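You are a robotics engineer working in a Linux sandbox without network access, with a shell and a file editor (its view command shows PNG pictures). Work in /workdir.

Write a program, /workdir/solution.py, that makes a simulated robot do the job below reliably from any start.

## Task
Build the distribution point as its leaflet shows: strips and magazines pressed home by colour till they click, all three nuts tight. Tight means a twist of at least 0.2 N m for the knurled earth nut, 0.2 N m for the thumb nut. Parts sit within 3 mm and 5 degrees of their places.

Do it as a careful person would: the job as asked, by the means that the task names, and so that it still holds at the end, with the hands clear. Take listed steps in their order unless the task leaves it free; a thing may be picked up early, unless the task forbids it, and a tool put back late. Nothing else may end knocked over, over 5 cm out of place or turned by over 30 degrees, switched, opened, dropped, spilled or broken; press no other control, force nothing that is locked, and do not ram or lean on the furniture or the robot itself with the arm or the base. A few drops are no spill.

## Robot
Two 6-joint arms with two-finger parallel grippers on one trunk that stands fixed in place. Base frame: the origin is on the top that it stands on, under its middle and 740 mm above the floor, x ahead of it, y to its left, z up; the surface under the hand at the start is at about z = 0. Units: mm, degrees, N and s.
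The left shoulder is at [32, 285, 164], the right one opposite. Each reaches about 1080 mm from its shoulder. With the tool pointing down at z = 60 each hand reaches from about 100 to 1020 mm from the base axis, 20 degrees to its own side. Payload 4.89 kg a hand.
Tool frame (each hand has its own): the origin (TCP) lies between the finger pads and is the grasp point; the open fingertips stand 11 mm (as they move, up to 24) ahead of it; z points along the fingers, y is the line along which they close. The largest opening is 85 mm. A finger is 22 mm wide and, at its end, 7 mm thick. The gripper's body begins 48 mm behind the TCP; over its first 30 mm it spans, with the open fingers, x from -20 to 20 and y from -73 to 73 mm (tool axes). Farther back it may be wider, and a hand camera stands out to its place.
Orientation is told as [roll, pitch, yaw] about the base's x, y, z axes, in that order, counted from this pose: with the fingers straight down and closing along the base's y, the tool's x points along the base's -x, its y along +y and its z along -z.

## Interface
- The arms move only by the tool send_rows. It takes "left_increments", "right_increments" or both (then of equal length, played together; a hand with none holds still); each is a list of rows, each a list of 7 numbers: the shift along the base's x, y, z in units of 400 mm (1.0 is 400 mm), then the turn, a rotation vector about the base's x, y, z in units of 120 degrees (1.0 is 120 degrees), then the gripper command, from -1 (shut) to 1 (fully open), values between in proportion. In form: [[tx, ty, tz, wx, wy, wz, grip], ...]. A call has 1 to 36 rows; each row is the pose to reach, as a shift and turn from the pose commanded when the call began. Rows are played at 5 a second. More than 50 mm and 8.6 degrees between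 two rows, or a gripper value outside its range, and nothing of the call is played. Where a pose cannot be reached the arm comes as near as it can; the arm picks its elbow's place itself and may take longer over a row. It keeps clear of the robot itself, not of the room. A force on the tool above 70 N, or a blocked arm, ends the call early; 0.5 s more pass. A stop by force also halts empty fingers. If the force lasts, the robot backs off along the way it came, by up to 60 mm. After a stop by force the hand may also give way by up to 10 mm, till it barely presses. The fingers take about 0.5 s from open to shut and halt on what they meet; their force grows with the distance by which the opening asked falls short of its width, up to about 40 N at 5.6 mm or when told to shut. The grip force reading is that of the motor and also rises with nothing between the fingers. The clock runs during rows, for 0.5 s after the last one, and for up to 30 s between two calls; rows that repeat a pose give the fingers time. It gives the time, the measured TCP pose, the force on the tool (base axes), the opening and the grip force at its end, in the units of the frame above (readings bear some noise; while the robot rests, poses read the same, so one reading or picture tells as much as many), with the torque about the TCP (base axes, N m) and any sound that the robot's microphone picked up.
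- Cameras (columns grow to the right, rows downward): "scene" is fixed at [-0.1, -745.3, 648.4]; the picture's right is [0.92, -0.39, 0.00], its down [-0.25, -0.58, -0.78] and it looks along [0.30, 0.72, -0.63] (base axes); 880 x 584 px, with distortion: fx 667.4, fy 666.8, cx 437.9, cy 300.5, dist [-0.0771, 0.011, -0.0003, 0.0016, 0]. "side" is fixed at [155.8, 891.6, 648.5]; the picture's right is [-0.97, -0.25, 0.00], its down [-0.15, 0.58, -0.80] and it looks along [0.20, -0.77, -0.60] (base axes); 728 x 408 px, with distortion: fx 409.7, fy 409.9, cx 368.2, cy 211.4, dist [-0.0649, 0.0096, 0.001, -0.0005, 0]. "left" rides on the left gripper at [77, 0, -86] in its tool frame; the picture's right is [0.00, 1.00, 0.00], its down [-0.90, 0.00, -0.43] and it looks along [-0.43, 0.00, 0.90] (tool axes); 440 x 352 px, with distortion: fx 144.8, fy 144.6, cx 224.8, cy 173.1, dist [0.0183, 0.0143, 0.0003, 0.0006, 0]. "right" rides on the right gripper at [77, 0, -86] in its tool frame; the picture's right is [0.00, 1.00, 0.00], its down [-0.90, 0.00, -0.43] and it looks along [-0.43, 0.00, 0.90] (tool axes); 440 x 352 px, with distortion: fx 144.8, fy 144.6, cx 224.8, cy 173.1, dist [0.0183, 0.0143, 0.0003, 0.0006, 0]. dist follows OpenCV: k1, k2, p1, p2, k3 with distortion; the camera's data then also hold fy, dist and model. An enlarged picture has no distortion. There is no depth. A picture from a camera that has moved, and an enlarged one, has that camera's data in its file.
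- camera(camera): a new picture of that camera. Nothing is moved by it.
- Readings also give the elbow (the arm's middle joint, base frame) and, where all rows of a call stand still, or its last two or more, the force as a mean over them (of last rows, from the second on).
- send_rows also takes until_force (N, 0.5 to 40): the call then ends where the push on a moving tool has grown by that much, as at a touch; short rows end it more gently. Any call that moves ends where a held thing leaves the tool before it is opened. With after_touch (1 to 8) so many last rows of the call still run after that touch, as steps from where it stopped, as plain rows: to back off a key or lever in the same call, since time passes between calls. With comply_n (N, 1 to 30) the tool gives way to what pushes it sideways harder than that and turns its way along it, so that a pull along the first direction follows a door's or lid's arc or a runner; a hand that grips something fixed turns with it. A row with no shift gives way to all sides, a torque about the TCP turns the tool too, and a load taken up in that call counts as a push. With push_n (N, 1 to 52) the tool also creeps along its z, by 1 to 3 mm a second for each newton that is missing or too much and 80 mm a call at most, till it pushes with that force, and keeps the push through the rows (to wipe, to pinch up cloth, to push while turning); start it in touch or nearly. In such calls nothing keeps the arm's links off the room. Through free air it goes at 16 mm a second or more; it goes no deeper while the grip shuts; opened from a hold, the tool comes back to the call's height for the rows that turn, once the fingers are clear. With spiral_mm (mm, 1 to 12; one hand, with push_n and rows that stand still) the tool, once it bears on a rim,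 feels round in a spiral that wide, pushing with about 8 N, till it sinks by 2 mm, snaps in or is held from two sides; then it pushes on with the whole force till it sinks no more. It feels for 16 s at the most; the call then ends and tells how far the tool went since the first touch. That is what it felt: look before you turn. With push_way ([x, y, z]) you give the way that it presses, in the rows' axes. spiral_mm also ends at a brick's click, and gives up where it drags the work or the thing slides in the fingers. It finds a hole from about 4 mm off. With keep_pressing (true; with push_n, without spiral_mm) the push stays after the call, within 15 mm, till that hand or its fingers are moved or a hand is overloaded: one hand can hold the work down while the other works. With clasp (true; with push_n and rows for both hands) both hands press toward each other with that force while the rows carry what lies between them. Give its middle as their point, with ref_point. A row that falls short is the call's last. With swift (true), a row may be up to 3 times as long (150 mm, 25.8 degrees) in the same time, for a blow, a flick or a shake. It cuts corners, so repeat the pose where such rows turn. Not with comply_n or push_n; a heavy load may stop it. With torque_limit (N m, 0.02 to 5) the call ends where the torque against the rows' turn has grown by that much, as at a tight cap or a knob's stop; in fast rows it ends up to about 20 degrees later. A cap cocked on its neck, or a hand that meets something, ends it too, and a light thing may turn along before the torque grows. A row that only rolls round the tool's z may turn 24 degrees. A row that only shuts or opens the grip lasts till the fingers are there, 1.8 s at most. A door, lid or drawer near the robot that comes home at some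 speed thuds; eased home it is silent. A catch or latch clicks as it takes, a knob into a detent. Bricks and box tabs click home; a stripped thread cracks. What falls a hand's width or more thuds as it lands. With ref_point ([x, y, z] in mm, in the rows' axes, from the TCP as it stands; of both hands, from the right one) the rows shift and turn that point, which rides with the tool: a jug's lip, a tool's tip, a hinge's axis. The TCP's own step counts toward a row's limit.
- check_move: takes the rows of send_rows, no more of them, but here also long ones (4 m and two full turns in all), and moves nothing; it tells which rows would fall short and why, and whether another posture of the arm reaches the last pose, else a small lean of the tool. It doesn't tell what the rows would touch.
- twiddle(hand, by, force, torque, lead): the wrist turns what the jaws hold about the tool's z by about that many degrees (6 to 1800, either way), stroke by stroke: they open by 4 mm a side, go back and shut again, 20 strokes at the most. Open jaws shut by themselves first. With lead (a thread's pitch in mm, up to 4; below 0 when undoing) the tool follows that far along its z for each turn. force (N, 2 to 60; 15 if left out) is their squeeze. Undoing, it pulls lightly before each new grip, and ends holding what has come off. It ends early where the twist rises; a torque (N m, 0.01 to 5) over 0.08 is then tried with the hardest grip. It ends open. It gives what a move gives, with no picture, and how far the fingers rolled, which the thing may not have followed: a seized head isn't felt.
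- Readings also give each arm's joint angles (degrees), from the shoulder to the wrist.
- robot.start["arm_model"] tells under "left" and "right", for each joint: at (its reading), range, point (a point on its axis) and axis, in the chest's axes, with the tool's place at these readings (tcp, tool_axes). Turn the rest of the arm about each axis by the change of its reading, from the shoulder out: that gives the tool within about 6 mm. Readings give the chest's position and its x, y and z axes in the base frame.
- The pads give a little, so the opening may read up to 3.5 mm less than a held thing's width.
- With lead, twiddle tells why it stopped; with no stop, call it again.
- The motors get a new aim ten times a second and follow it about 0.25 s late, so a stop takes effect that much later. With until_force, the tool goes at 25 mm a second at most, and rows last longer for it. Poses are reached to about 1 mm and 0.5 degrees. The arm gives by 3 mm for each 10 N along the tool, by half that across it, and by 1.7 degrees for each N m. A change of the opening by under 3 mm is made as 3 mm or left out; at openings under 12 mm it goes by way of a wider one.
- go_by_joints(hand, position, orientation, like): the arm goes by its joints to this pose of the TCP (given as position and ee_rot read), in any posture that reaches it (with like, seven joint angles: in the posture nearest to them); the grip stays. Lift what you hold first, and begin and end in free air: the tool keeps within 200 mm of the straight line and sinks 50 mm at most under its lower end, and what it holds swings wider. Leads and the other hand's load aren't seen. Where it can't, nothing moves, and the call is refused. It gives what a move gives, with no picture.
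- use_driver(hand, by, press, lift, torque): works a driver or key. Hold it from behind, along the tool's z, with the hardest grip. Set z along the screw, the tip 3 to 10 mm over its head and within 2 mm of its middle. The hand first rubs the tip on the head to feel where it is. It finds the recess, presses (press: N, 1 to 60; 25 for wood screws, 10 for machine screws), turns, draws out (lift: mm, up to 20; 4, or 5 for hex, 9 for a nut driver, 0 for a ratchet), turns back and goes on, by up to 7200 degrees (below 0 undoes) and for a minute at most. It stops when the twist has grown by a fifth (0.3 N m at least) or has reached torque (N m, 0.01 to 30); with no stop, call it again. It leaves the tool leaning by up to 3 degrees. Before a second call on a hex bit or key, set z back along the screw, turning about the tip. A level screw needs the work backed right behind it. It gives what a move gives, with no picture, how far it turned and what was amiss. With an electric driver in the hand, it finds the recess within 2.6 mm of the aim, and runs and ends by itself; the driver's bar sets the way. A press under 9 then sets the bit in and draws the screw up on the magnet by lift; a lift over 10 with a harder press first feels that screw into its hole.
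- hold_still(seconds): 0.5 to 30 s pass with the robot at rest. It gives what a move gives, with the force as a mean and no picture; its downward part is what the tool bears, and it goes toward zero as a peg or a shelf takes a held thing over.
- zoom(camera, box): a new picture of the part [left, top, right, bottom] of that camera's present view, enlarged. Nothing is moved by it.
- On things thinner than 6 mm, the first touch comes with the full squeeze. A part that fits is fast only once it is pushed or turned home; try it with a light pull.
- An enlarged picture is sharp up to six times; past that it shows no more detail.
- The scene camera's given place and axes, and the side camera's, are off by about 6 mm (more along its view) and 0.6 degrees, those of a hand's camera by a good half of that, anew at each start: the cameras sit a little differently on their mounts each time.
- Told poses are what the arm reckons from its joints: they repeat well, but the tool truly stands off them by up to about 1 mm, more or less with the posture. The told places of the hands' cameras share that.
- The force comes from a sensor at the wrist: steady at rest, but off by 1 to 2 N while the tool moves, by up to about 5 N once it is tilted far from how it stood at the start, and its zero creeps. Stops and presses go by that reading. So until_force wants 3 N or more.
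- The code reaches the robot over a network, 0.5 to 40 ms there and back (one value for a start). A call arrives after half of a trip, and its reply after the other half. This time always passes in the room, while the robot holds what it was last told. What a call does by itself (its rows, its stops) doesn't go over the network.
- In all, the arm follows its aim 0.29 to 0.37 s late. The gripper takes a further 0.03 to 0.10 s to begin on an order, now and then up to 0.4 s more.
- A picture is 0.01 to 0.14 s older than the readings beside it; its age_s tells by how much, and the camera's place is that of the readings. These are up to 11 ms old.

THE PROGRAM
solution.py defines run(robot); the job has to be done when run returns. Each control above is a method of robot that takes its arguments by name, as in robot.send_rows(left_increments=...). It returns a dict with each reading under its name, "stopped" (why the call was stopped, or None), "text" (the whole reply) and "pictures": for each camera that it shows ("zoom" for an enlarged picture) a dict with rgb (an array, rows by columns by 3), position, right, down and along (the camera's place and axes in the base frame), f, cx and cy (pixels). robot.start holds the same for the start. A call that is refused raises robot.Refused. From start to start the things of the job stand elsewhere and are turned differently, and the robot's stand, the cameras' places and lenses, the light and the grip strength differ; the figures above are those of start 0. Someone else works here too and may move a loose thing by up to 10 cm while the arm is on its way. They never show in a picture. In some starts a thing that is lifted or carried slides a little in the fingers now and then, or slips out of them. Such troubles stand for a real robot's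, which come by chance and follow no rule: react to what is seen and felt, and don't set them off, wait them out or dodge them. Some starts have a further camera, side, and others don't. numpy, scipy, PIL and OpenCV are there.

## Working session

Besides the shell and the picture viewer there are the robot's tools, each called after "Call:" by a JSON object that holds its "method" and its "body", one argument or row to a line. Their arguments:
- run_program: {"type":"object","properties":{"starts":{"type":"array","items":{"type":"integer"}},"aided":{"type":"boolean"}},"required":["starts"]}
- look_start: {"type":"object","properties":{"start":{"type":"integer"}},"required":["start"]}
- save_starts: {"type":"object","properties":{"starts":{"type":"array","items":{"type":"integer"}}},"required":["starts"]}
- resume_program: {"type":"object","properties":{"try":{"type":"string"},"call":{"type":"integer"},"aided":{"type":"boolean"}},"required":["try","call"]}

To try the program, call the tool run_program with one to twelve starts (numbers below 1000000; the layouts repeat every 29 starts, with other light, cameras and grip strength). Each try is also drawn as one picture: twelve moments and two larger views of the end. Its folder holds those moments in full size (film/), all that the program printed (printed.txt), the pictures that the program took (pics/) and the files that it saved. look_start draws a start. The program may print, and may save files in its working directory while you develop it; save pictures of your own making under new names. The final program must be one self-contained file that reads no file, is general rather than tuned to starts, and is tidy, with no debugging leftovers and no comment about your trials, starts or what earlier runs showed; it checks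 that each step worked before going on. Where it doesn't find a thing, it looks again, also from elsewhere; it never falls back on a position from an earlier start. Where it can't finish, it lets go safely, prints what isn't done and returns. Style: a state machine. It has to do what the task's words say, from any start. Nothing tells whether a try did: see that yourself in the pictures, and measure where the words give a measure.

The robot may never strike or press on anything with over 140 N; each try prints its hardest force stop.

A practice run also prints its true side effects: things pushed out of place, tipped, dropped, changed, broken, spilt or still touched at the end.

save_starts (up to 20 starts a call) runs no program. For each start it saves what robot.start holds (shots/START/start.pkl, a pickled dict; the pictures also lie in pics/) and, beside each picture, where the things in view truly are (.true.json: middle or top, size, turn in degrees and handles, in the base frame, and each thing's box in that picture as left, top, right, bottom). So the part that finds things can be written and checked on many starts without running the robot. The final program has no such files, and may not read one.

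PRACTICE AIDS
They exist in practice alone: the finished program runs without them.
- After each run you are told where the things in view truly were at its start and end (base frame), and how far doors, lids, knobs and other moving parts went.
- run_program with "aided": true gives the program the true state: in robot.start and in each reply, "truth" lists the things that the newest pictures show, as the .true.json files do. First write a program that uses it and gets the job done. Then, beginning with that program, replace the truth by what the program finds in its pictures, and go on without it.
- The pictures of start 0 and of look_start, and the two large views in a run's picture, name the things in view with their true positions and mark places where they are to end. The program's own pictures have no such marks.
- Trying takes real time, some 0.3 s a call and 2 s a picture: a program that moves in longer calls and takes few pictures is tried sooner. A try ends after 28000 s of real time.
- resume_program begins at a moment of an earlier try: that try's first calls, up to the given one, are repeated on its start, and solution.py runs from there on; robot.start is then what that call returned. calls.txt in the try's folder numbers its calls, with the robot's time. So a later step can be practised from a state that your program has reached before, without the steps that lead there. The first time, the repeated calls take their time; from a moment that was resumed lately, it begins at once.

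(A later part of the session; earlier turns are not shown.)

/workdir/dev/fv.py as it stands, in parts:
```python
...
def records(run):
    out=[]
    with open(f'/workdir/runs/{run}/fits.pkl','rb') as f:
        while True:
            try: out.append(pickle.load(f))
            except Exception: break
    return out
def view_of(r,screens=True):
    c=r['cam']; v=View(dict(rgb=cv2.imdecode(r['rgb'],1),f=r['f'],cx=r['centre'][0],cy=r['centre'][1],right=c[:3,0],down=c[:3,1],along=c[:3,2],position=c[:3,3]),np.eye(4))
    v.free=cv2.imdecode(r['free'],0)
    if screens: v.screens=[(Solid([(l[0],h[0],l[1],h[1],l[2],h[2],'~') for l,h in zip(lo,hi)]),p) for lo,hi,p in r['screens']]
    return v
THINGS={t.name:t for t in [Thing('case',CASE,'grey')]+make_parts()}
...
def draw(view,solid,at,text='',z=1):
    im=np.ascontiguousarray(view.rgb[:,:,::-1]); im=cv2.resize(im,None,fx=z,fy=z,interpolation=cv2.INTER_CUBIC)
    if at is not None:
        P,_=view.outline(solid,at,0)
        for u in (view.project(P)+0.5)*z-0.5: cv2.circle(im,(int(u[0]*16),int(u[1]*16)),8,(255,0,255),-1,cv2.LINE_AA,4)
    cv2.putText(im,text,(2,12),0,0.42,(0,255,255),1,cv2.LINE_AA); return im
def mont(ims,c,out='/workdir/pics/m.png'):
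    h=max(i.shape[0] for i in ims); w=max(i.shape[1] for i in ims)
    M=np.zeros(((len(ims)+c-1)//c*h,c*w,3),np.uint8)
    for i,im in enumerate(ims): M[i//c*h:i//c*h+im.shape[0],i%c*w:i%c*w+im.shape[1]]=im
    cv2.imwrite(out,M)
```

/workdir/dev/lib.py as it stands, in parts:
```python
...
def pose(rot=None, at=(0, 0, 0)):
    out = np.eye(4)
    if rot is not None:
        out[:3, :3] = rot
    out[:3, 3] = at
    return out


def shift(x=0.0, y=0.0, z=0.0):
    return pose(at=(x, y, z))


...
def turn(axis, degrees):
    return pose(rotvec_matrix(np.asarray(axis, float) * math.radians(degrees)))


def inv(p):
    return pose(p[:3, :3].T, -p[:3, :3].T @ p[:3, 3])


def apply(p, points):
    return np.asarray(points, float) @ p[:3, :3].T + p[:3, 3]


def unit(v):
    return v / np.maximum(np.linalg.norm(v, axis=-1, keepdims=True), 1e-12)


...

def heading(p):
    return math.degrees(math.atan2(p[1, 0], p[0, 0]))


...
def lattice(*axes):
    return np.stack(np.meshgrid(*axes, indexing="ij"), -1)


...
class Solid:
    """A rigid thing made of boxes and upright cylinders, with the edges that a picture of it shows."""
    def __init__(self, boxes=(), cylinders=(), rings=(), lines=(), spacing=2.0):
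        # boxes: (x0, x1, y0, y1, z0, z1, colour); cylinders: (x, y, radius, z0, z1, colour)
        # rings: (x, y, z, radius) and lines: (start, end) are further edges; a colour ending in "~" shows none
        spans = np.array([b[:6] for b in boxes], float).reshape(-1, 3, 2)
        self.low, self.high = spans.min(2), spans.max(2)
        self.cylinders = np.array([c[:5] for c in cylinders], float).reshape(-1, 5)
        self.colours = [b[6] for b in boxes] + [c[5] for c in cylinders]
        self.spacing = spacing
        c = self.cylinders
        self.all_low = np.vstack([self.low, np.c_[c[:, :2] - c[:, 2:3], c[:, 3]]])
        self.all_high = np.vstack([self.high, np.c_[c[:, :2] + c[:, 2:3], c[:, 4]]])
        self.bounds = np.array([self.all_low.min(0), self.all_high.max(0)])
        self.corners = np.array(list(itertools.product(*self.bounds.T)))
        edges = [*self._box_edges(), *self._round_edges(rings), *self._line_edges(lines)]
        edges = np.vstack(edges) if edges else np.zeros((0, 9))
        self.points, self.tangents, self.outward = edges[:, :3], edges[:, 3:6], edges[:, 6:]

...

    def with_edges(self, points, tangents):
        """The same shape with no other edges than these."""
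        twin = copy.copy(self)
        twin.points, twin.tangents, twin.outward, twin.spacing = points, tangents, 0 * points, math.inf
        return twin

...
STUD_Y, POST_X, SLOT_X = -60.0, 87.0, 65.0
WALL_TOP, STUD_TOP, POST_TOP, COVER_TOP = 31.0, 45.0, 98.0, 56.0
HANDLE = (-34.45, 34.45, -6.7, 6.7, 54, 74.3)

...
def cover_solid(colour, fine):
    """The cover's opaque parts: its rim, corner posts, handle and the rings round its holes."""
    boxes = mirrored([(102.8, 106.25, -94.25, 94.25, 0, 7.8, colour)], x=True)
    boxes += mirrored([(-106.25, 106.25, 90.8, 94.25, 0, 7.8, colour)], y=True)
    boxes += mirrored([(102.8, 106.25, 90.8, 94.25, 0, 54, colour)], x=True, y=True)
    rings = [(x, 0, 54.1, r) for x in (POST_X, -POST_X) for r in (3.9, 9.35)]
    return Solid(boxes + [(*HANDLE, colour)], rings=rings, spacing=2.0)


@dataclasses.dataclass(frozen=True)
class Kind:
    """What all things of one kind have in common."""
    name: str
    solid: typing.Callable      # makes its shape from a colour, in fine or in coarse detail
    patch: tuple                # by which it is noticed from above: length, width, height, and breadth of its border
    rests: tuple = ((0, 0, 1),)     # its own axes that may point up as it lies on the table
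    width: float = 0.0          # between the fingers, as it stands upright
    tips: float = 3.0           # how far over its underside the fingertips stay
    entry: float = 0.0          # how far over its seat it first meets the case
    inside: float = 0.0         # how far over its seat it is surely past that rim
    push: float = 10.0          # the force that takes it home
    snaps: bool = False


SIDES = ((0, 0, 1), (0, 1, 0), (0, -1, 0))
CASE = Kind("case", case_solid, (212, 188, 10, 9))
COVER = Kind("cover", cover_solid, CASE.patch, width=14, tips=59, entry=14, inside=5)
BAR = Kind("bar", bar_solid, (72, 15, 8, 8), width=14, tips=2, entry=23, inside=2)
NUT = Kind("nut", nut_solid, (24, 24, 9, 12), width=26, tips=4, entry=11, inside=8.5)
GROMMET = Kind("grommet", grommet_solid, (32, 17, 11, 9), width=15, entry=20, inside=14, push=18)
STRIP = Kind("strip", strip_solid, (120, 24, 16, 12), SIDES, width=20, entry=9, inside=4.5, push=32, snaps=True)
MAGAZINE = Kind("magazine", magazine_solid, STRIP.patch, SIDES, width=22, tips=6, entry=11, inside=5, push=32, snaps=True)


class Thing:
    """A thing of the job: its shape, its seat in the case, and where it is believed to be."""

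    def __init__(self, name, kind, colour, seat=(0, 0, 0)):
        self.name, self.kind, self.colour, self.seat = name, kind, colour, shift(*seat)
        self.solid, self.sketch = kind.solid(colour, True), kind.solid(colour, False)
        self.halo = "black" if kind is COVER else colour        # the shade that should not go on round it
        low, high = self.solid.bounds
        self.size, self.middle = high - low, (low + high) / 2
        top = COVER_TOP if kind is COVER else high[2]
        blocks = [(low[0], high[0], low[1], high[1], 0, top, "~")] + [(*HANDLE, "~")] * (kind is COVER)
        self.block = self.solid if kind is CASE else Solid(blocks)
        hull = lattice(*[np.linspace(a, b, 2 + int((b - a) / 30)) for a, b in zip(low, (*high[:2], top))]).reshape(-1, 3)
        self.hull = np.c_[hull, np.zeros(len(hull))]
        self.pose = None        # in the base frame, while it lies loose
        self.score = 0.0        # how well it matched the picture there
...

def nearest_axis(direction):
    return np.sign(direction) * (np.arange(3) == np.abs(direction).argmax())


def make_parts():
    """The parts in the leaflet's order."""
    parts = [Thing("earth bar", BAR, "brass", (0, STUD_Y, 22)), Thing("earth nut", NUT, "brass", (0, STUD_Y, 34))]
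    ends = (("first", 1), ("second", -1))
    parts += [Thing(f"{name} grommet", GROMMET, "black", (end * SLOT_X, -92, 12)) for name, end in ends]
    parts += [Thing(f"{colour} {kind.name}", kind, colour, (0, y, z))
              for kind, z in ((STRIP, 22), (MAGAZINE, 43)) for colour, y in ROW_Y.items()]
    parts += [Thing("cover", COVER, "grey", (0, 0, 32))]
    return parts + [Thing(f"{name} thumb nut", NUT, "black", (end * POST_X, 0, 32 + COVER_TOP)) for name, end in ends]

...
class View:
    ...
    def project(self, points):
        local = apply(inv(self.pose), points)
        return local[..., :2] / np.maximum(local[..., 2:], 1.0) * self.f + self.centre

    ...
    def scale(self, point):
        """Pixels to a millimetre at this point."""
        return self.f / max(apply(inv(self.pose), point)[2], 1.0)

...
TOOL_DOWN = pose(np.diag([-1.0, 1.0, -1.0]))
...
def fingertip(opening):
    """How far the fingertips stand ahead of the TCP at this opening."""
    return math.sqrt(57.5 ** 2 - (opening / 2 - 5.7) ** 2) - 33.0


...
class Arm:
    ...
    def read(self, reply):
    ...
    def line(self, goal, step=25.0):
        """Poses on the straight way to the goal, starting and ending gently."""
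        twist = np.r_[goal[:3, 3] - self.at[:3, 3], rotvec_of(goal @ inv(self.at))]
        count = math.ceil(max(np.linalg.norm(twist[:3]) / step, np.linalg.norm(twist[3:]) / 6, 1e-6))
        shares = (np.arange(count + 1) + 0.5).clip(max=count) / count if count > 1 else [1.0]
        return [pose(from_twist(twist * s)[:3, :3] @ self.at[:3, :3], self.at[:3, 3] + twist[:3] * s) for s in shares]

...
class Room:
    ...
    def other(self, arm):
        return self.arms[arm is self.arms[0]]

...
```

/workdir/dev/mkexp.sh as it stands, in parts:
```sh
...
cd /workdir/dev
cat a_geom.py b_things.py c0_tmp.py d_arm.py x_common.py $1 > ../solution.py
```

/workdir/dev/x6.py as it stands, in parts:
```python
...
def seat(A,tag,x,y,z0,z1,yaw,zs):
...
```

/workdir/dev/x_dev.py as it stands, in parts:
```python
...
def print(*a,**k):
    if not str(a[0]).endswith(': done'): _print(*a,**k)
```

View /workdir/pics/m.png

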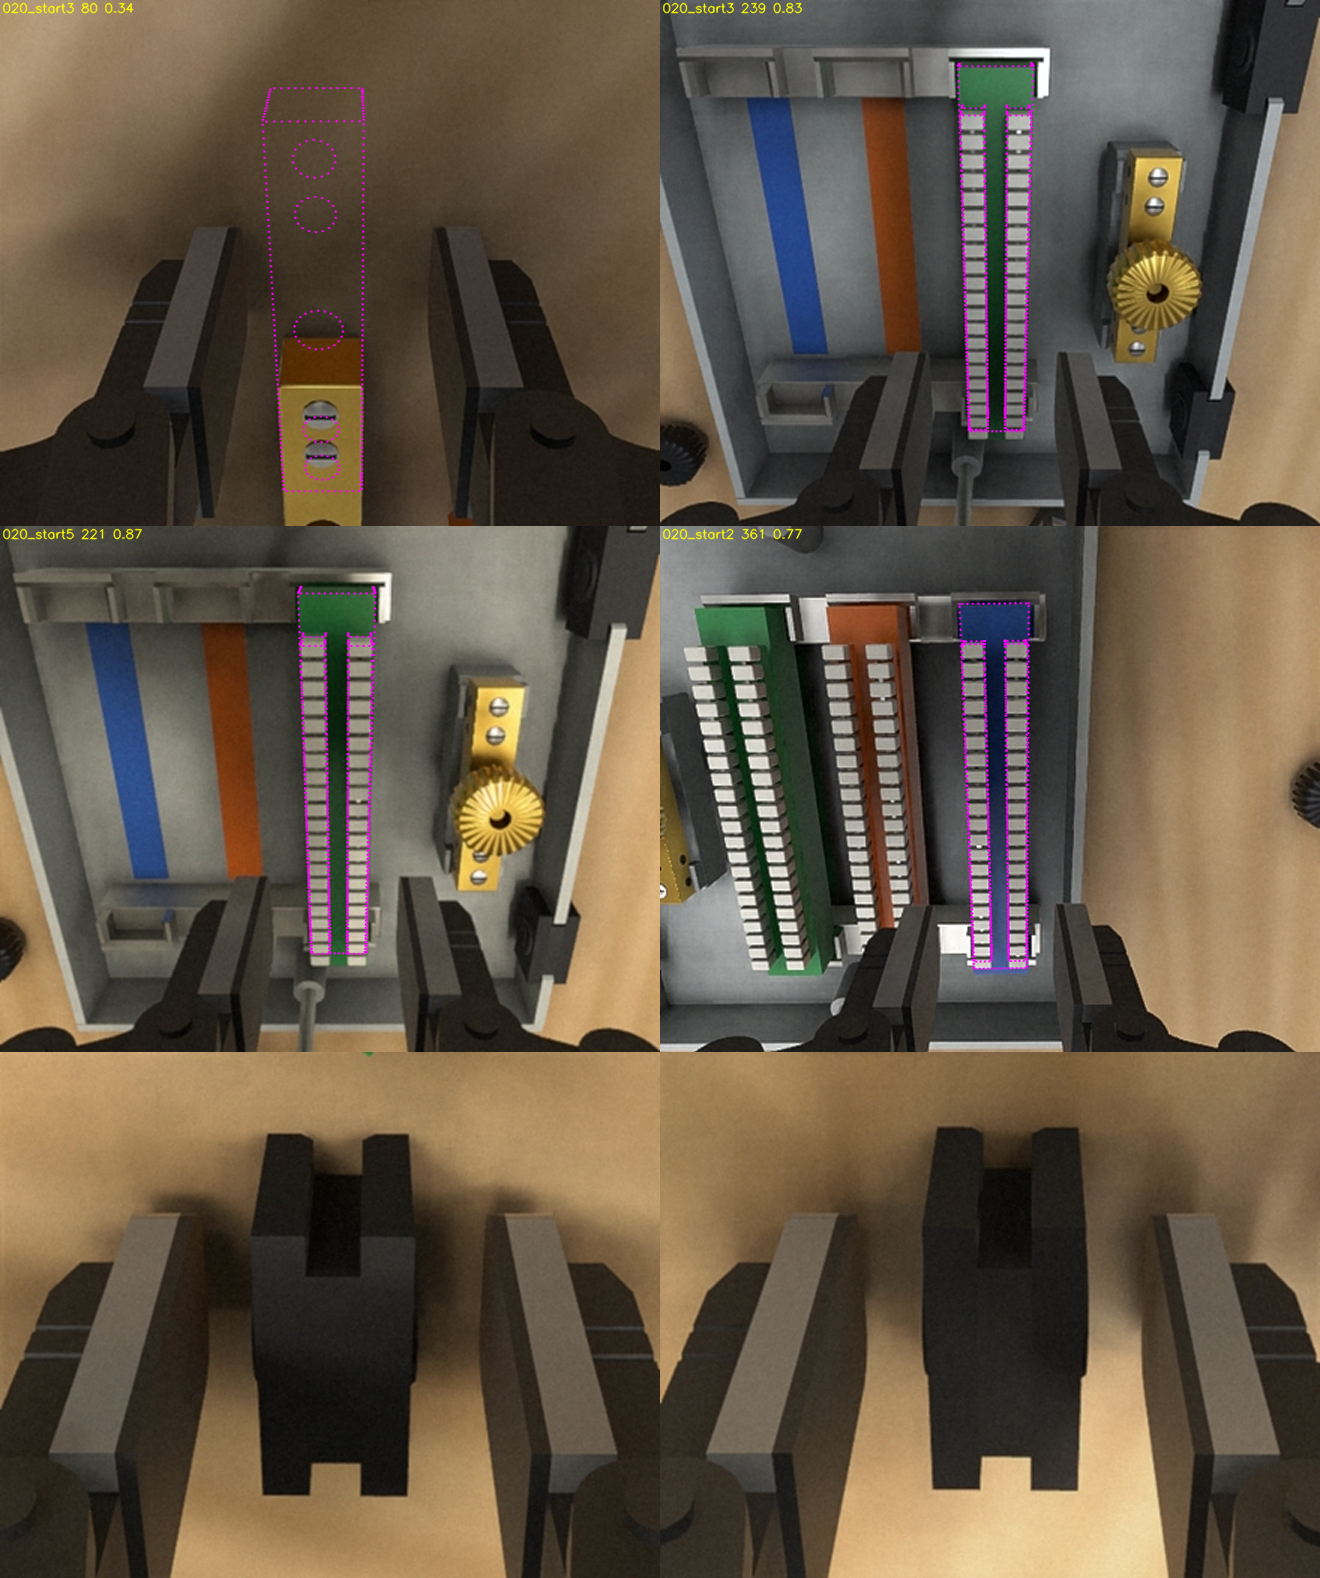

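```bash
cd /workdir/dev; mkdir -p old020; cp ?_*.py lib.py old020/; python3 - <<'E'
import re
def sub(f,a,b,n=1):
    s=open(f).read(); assert s.count(a)>=1,(f,a); assert n!=1 or s.count(a)==1,(f,a,s.count(a)); open(f,'w').write(s.replace(a,b))
f='a_geom.py'
sub(f,'''        spans = np.array([b[:6] for b in boxes], float).reshape(-1, 3, 2)
''','''        self.pieces = list(boxes), list(cylinders), list(rings)
        spans = np.array([b[:6] for b in boxes], float).reshape(-1, 3, 2)
''')
sub(f,'''    def with_edges(self''','''    def joined(self, other, x, y, z):
        """This solid with the other one set into it at that place."""
        (boxes, cylinders, rings), (more_boxes, more_cylinders, more_rings) = self.pieces, other.pieces
        return Solid(boxes + [(*np.add(b[:6], (x, x, y, y, z, z)), b[6]) for b in more_boxes],
                     cylinders + [(*np.add(c[:5], (x, y, 0, z, z)), c[5]) for c in more_cylinders],
                     rings + [np.add(ring, (x, y, z, 0)) for ring in more_rings], spacing=self.spacing)

    def with_edges(self''')
sub(f,'''def heading(p):''','''def nearest_axis(direction):
    return np.sign(direction) * (np.arange(3) == np.abs(direction).argmax())


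def heading(p):''')

f='b_things.py'
s=open(f).read()
s=s[:s.index('@dataclasses.dataclass')]+'''@dataclasses.dataclass(frozen=True)
class Kind:
    """What all things of one kind have in common."""
    name: str
    solid: typing.Callable      # makes its shape from a colour, in fine or in coarse detail
    patch: tuple                # by which it is noticed from above: length, width, height, and breadth of its border
    rests: tuple = ((0, 0, 1),)     # its own axes that may point up as it lies on the table
    width: float = 0.0          # between the fingers, as it stands upright
    tips: float = 3.0           # how far over its underside the fingertips stay
    entry: float = 0.0          # how far over its seat it first meets the case
    inside: float = 0.0         # how far over its seat it is surely past that rim
    push: float = 10.0          # the force that takes it home
    snaps: bool = False         # it clicks home, and is long enough for two hands


FACES = ((0, 0, 1), (0, 1, 0), (0, -1, 0), (0, 0, -1))
CASE = Kind("case", case_solid, (212, 188, 10, 9))
COVER = Kind("cover", cover_solid, CASE.patch, width=14, tips=59, entry=14, inside=5)
BAR = Kind("bar", bar_solid, (72, 15, 8, 8), FACES, width=14, tips=2, entry=23, inside=2)
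NUT = Kind("nut", nut_solid, (24, 24, 9, 12), ((0, 0, 1), (1, 0, 0), (0, 0, -1)), width=26, tips=4, entry=11, inside=8.5)
GROMMET = Kind("grommet", grommet_solid, (32, 17, 11, 9), ((0, 0, 1), (0, 1, 0), (1, 0, 0)), width=15, entry=20, inside=14, push=18)
STRIP = Kind("strip", strip_solid, (120, 24, 16, 12), FACES, width=20, entry=9, inside=4.5, push=32, snaps=True)
MAGAZINE = Kind("magazine", magazine_solid, STRIP.patch, FACES, width=22, tips=6, entry=11, inside=5, push=32, snaps=True)


class Thing:
    """A thing of the job: its shape, its seat in the case, and where it is believed to be.

    A hold is its pose in the frame of the tool that has it; a grip is the tool's pose in its frame.
    """

    def __init__(self, name, kind, colour, seat=(0, 0, 0)):
        self.name, self.kind, self.colour, self.seat = name, kind, colour, shift(*seat)
        self.solid, self.sketch = kind.solid(colour, True), kind.solid(colour, False)
        self.halo = "black" if kind is COVER else colour        # the shade that should not go on round it
        low, high = self.solid.bounds
        self.size, self.middle = high - low, (low + high) / 2
        top = COVER_TOP if kind is COVER else high[2]
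        blocks = [(low[0], high[0], low[1], high[1], 0, top, "~")] + [(*HANDLE, "~")] * (kind is COVER)
        self.block = self.solid if kind is CASE else Solid(blocks)
        hull = lattice(*[np.linspace(a, b, 2 + int((b - a) / 30)) for a, b in zip(low, (*high[:2], top))]).reshape(-1, 3)
        self.hull = np.c_[hull, np.zeros(len(hull))]
        self.pose = None        # in the base frame, while it lies loose
        self.score = 0.0        # how well it matched the picture there
        self.last_place = None  # where to look first when it is lost
        self.seated = False     # it sits at its seat, or (a nut) on its thread
        self.tight = False      # a nut has taken the torque
        self.done = False

    def lose(self, at):
        self.pose, self.score, self.last_place = None, 0.0, apply(at, self.middle)[:2]

    def take_in(self, part):
        """From now on the part's edges help to tell where this thing is."""
        self.solid = self.solid.joined(part.solid, *part.seat[:3, 3])
        self.sketch = self.sketch.joined(part.sketch, *part.seat[:3, 3])

    def is_over(self, case, at):
        """Whether with that pose it stands upright in the way into its seat."""
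        offset = inv(case @ self.seat) @ at
        lined_up = self.kind is NUT or abs(offset[1, 0]) < 0.05
        return lined_up and offset[2, 2] > 0.99 and np.linalg.norm(offset[:2, 3]) < 2.5 and offset[2, 3] < self.kind.inside

    def resting(self, up):
        """Its pose with the given axis of its own upward and its middle over the origin of the table."""
        up = np.asarray(up, float)
        along = Z if up[0] else X
        lying = pose(np.array([along, np.cross(up, along), up]))
        return shift(z=abs(up @ self.size) / 2) @ lying @ pose(at=-self.middle)

    def aligned(self, at, axis, direction, middle):
        """The pose after the least turn that lays its axis along the direction, with its middle at that point."""
        turned = Rotation.align_vectors([direction], [at[:3, :3] @ axis])[0].as_matrix() @ at[:3, :3]
        return pose(turned, middle - turned @ self.middle)

    def settled(self, at):
        """The nearest pose in which it lies flat on the table."""
        up = nearest_axis(at[2, :3])
        return self.aligned(at, up, Z, (*apply(at, self.middle)[:2], abs(up @ self.size) / 2))

    def squared(self, hold):
        """The hold once the pads have lined it up between them."""
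        if self.kind is NUT:
            hold = hold @ turn(Z, math.degrees(math.atan2(-hold[1, 0], hold[1, 1])))
        return self.aligned(hold, nearest_axis(hold[1, :3]), Y, apply(hold, self.middle) * (1, 0, 1))

    def width(self, hold):
        """The opening of the fingers in that hold."""
        closing = np.abs(hold[1, :3]).argmax()
        return self.kind.width if closing == 1 or self.kind is NUT else self.size[closing]

    def rest_in(self, hold):
        """Of its axes that can point up when it is set down from that hold, the one nearest to its top."""
        return max((axis for axis in np.vstack([np.eye(3), -np.eye(3)]) if -hold[2, :3] @ axis > 0.55),
                   key=lambda axis: (axis[2], -hold[2, :3] @ axis))

    def can_go_in(self, hold):
        return abs(hold[1, 1]) > 0.8 and -hold[2, 2] > (0.9 if self.kind is NUT else 0.55)

    def grip(self, up, yaw=0.0, along=0.0, lean=0.0, tilt=0.0):
        """A grip from the side of that axis.

        The tool leans about the line along which its fingers close, and tilts across that line.
        """
        tips = (self.kind.tips if up[2] > 0 else 3.0) + np.abs(np.sin(np.radians([lean, tilt]))) @ (11, 19)
        at_tips = inv(self.resting(up)) @ shift(along, 0, tips) @ turn(Z, yaw) @ turn(Y, lean) @ turn(X, tilt) @ TOOL_DOWN
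        return at_tips @ shift(z=-fingertip(self.width(inv(at_tips))))

    def tipping_grip(self, up, new_up, side):
        """A grip that leans halfway between two of its axes, so that it can be set down with either one upward."""
        ahead, closing = -unit(up + new_up), side * np.cross(up, new_up)
        tips = self.middle + sum(axis * (9.3 - abs(axis @ self.size) / 2) for axis in (up, new_up))
        at_tips = pose(np.c_[np.cross(closing, ahead), closing, ahead], tips)
        return at_tips @ shift(z=-fingertip(self.width(inv(at_tips))))

    def grips(self):
        """(cost, grip) for the ways to pick it up as it lies, each of which gets it nearer to going in."""
        kind, up = self.kind, nearest_axis(self.pose[2, :3])
        yaws, alongs, leans, tilts = (0, 180), (0,), (0, 15, -15, 30, -30, 45, -45), (0, 12, -12, 22, -22)
        if up[2] <= 0 and not kind.snaps:
            spins = range(0, 180, 30) if kind is NUT and up[2] else (0,)
            return [(0, turn(Z, spin) @ self.tipping_grip(up, new_up, side)) for spin in spins for side in (1, -1)
                    for new_up in ([Z] if up[2] == 0 else [X, -X] if kind is NUT else [Y, -Y])]
        if kind is NUT:
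            yaws, leans = range(0, 360, 30), (0,)
        elif kind is COVER:
            leans, tilts = leans[:5], (0,)
        elif up[2] > 0:
            alongs = (0, 12, -12, 30, -30) if kind.snaps else (0, 10, -10) if kind is BAR else alongs
        else:
            alongs, leans = (8, -8) if up[2] else (38, -38), leans[:5]
        return [(abs(lean) / 3 + abs(tilt) / 1.5 + (up[2] > 0) * abs(along) / 3, self.grip(up, yaw, along, lean, tilt))
                for yaw, along, lean, tilt in itertools.product(yaws, alongs, leans, tilts)]


'''+s[s.index('def make_parts'):]
open(f,'w').write(s)
sub(f,'31.0, 45.0, 98.0, 56.0','31.0, 45.0, 98.0, 54.0')
sub(f,'HANDLE = (-34.45, 34.45, -6.7, 6.7, 54, 74.3)','HANDLE = (-34.45, 34.45, -6.7, 6.7, COVER_TOP, 74.3)')
sub(f,'0, 54, colour)], x=True, y=True)','0, COVER_TOP, colour)], x=True, y=True)')
sub(f,'(x, 0, 54.1, r)','(x, 0, COVER_TOP + 0.1, r)')
E
python3 -c "import scipy; print(scipy.__version__)"; python3 - <<'E'
import sys; sys.path.insert(0,'/workdir/dev')
from fv import *
# side pictures of the bar
ims=[]
for run in ('020_start2','020_start3','020_start5','020_start0'):
    for r in records(run):
        if r['name']=='case' and r['caller']=='measure_seat':
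            at=r['at']@THINGS['earth bar'].seat; v=view_of(r,False); eye=apply(inv(at),v.eye); u=v.project(apply(at,[0,0,6]))
            if r['n']>200 and (u>40).all() and (u<v.size-40).all() and abs(eye[1])>0.4*eye[2]:
                im=draw(v,None,None,'',3); x,y=(u*3).astype(int); ims.append((v.scale(at[:3,3]),im[max(0,y-200):y+200,max(0,x-200):x+200],run,r['n']))
ims.sort(key=lambda t:-t[0]); print([(round(i[0],1),i[2:]) for i in ims]); mont([i[1] for i in ims[:6]],3)
E
```

```text
1.16.1
[(np.float64(1.8), ('020_start5', 281)), (np.float64(1.8), ('020_start3', 298)), (np.float64(1.7), ('020_start2', 262)), (np.float64(1.7), ('020_start5', 383)), (np.float64(1.7), ('020_start3', 431))]
```

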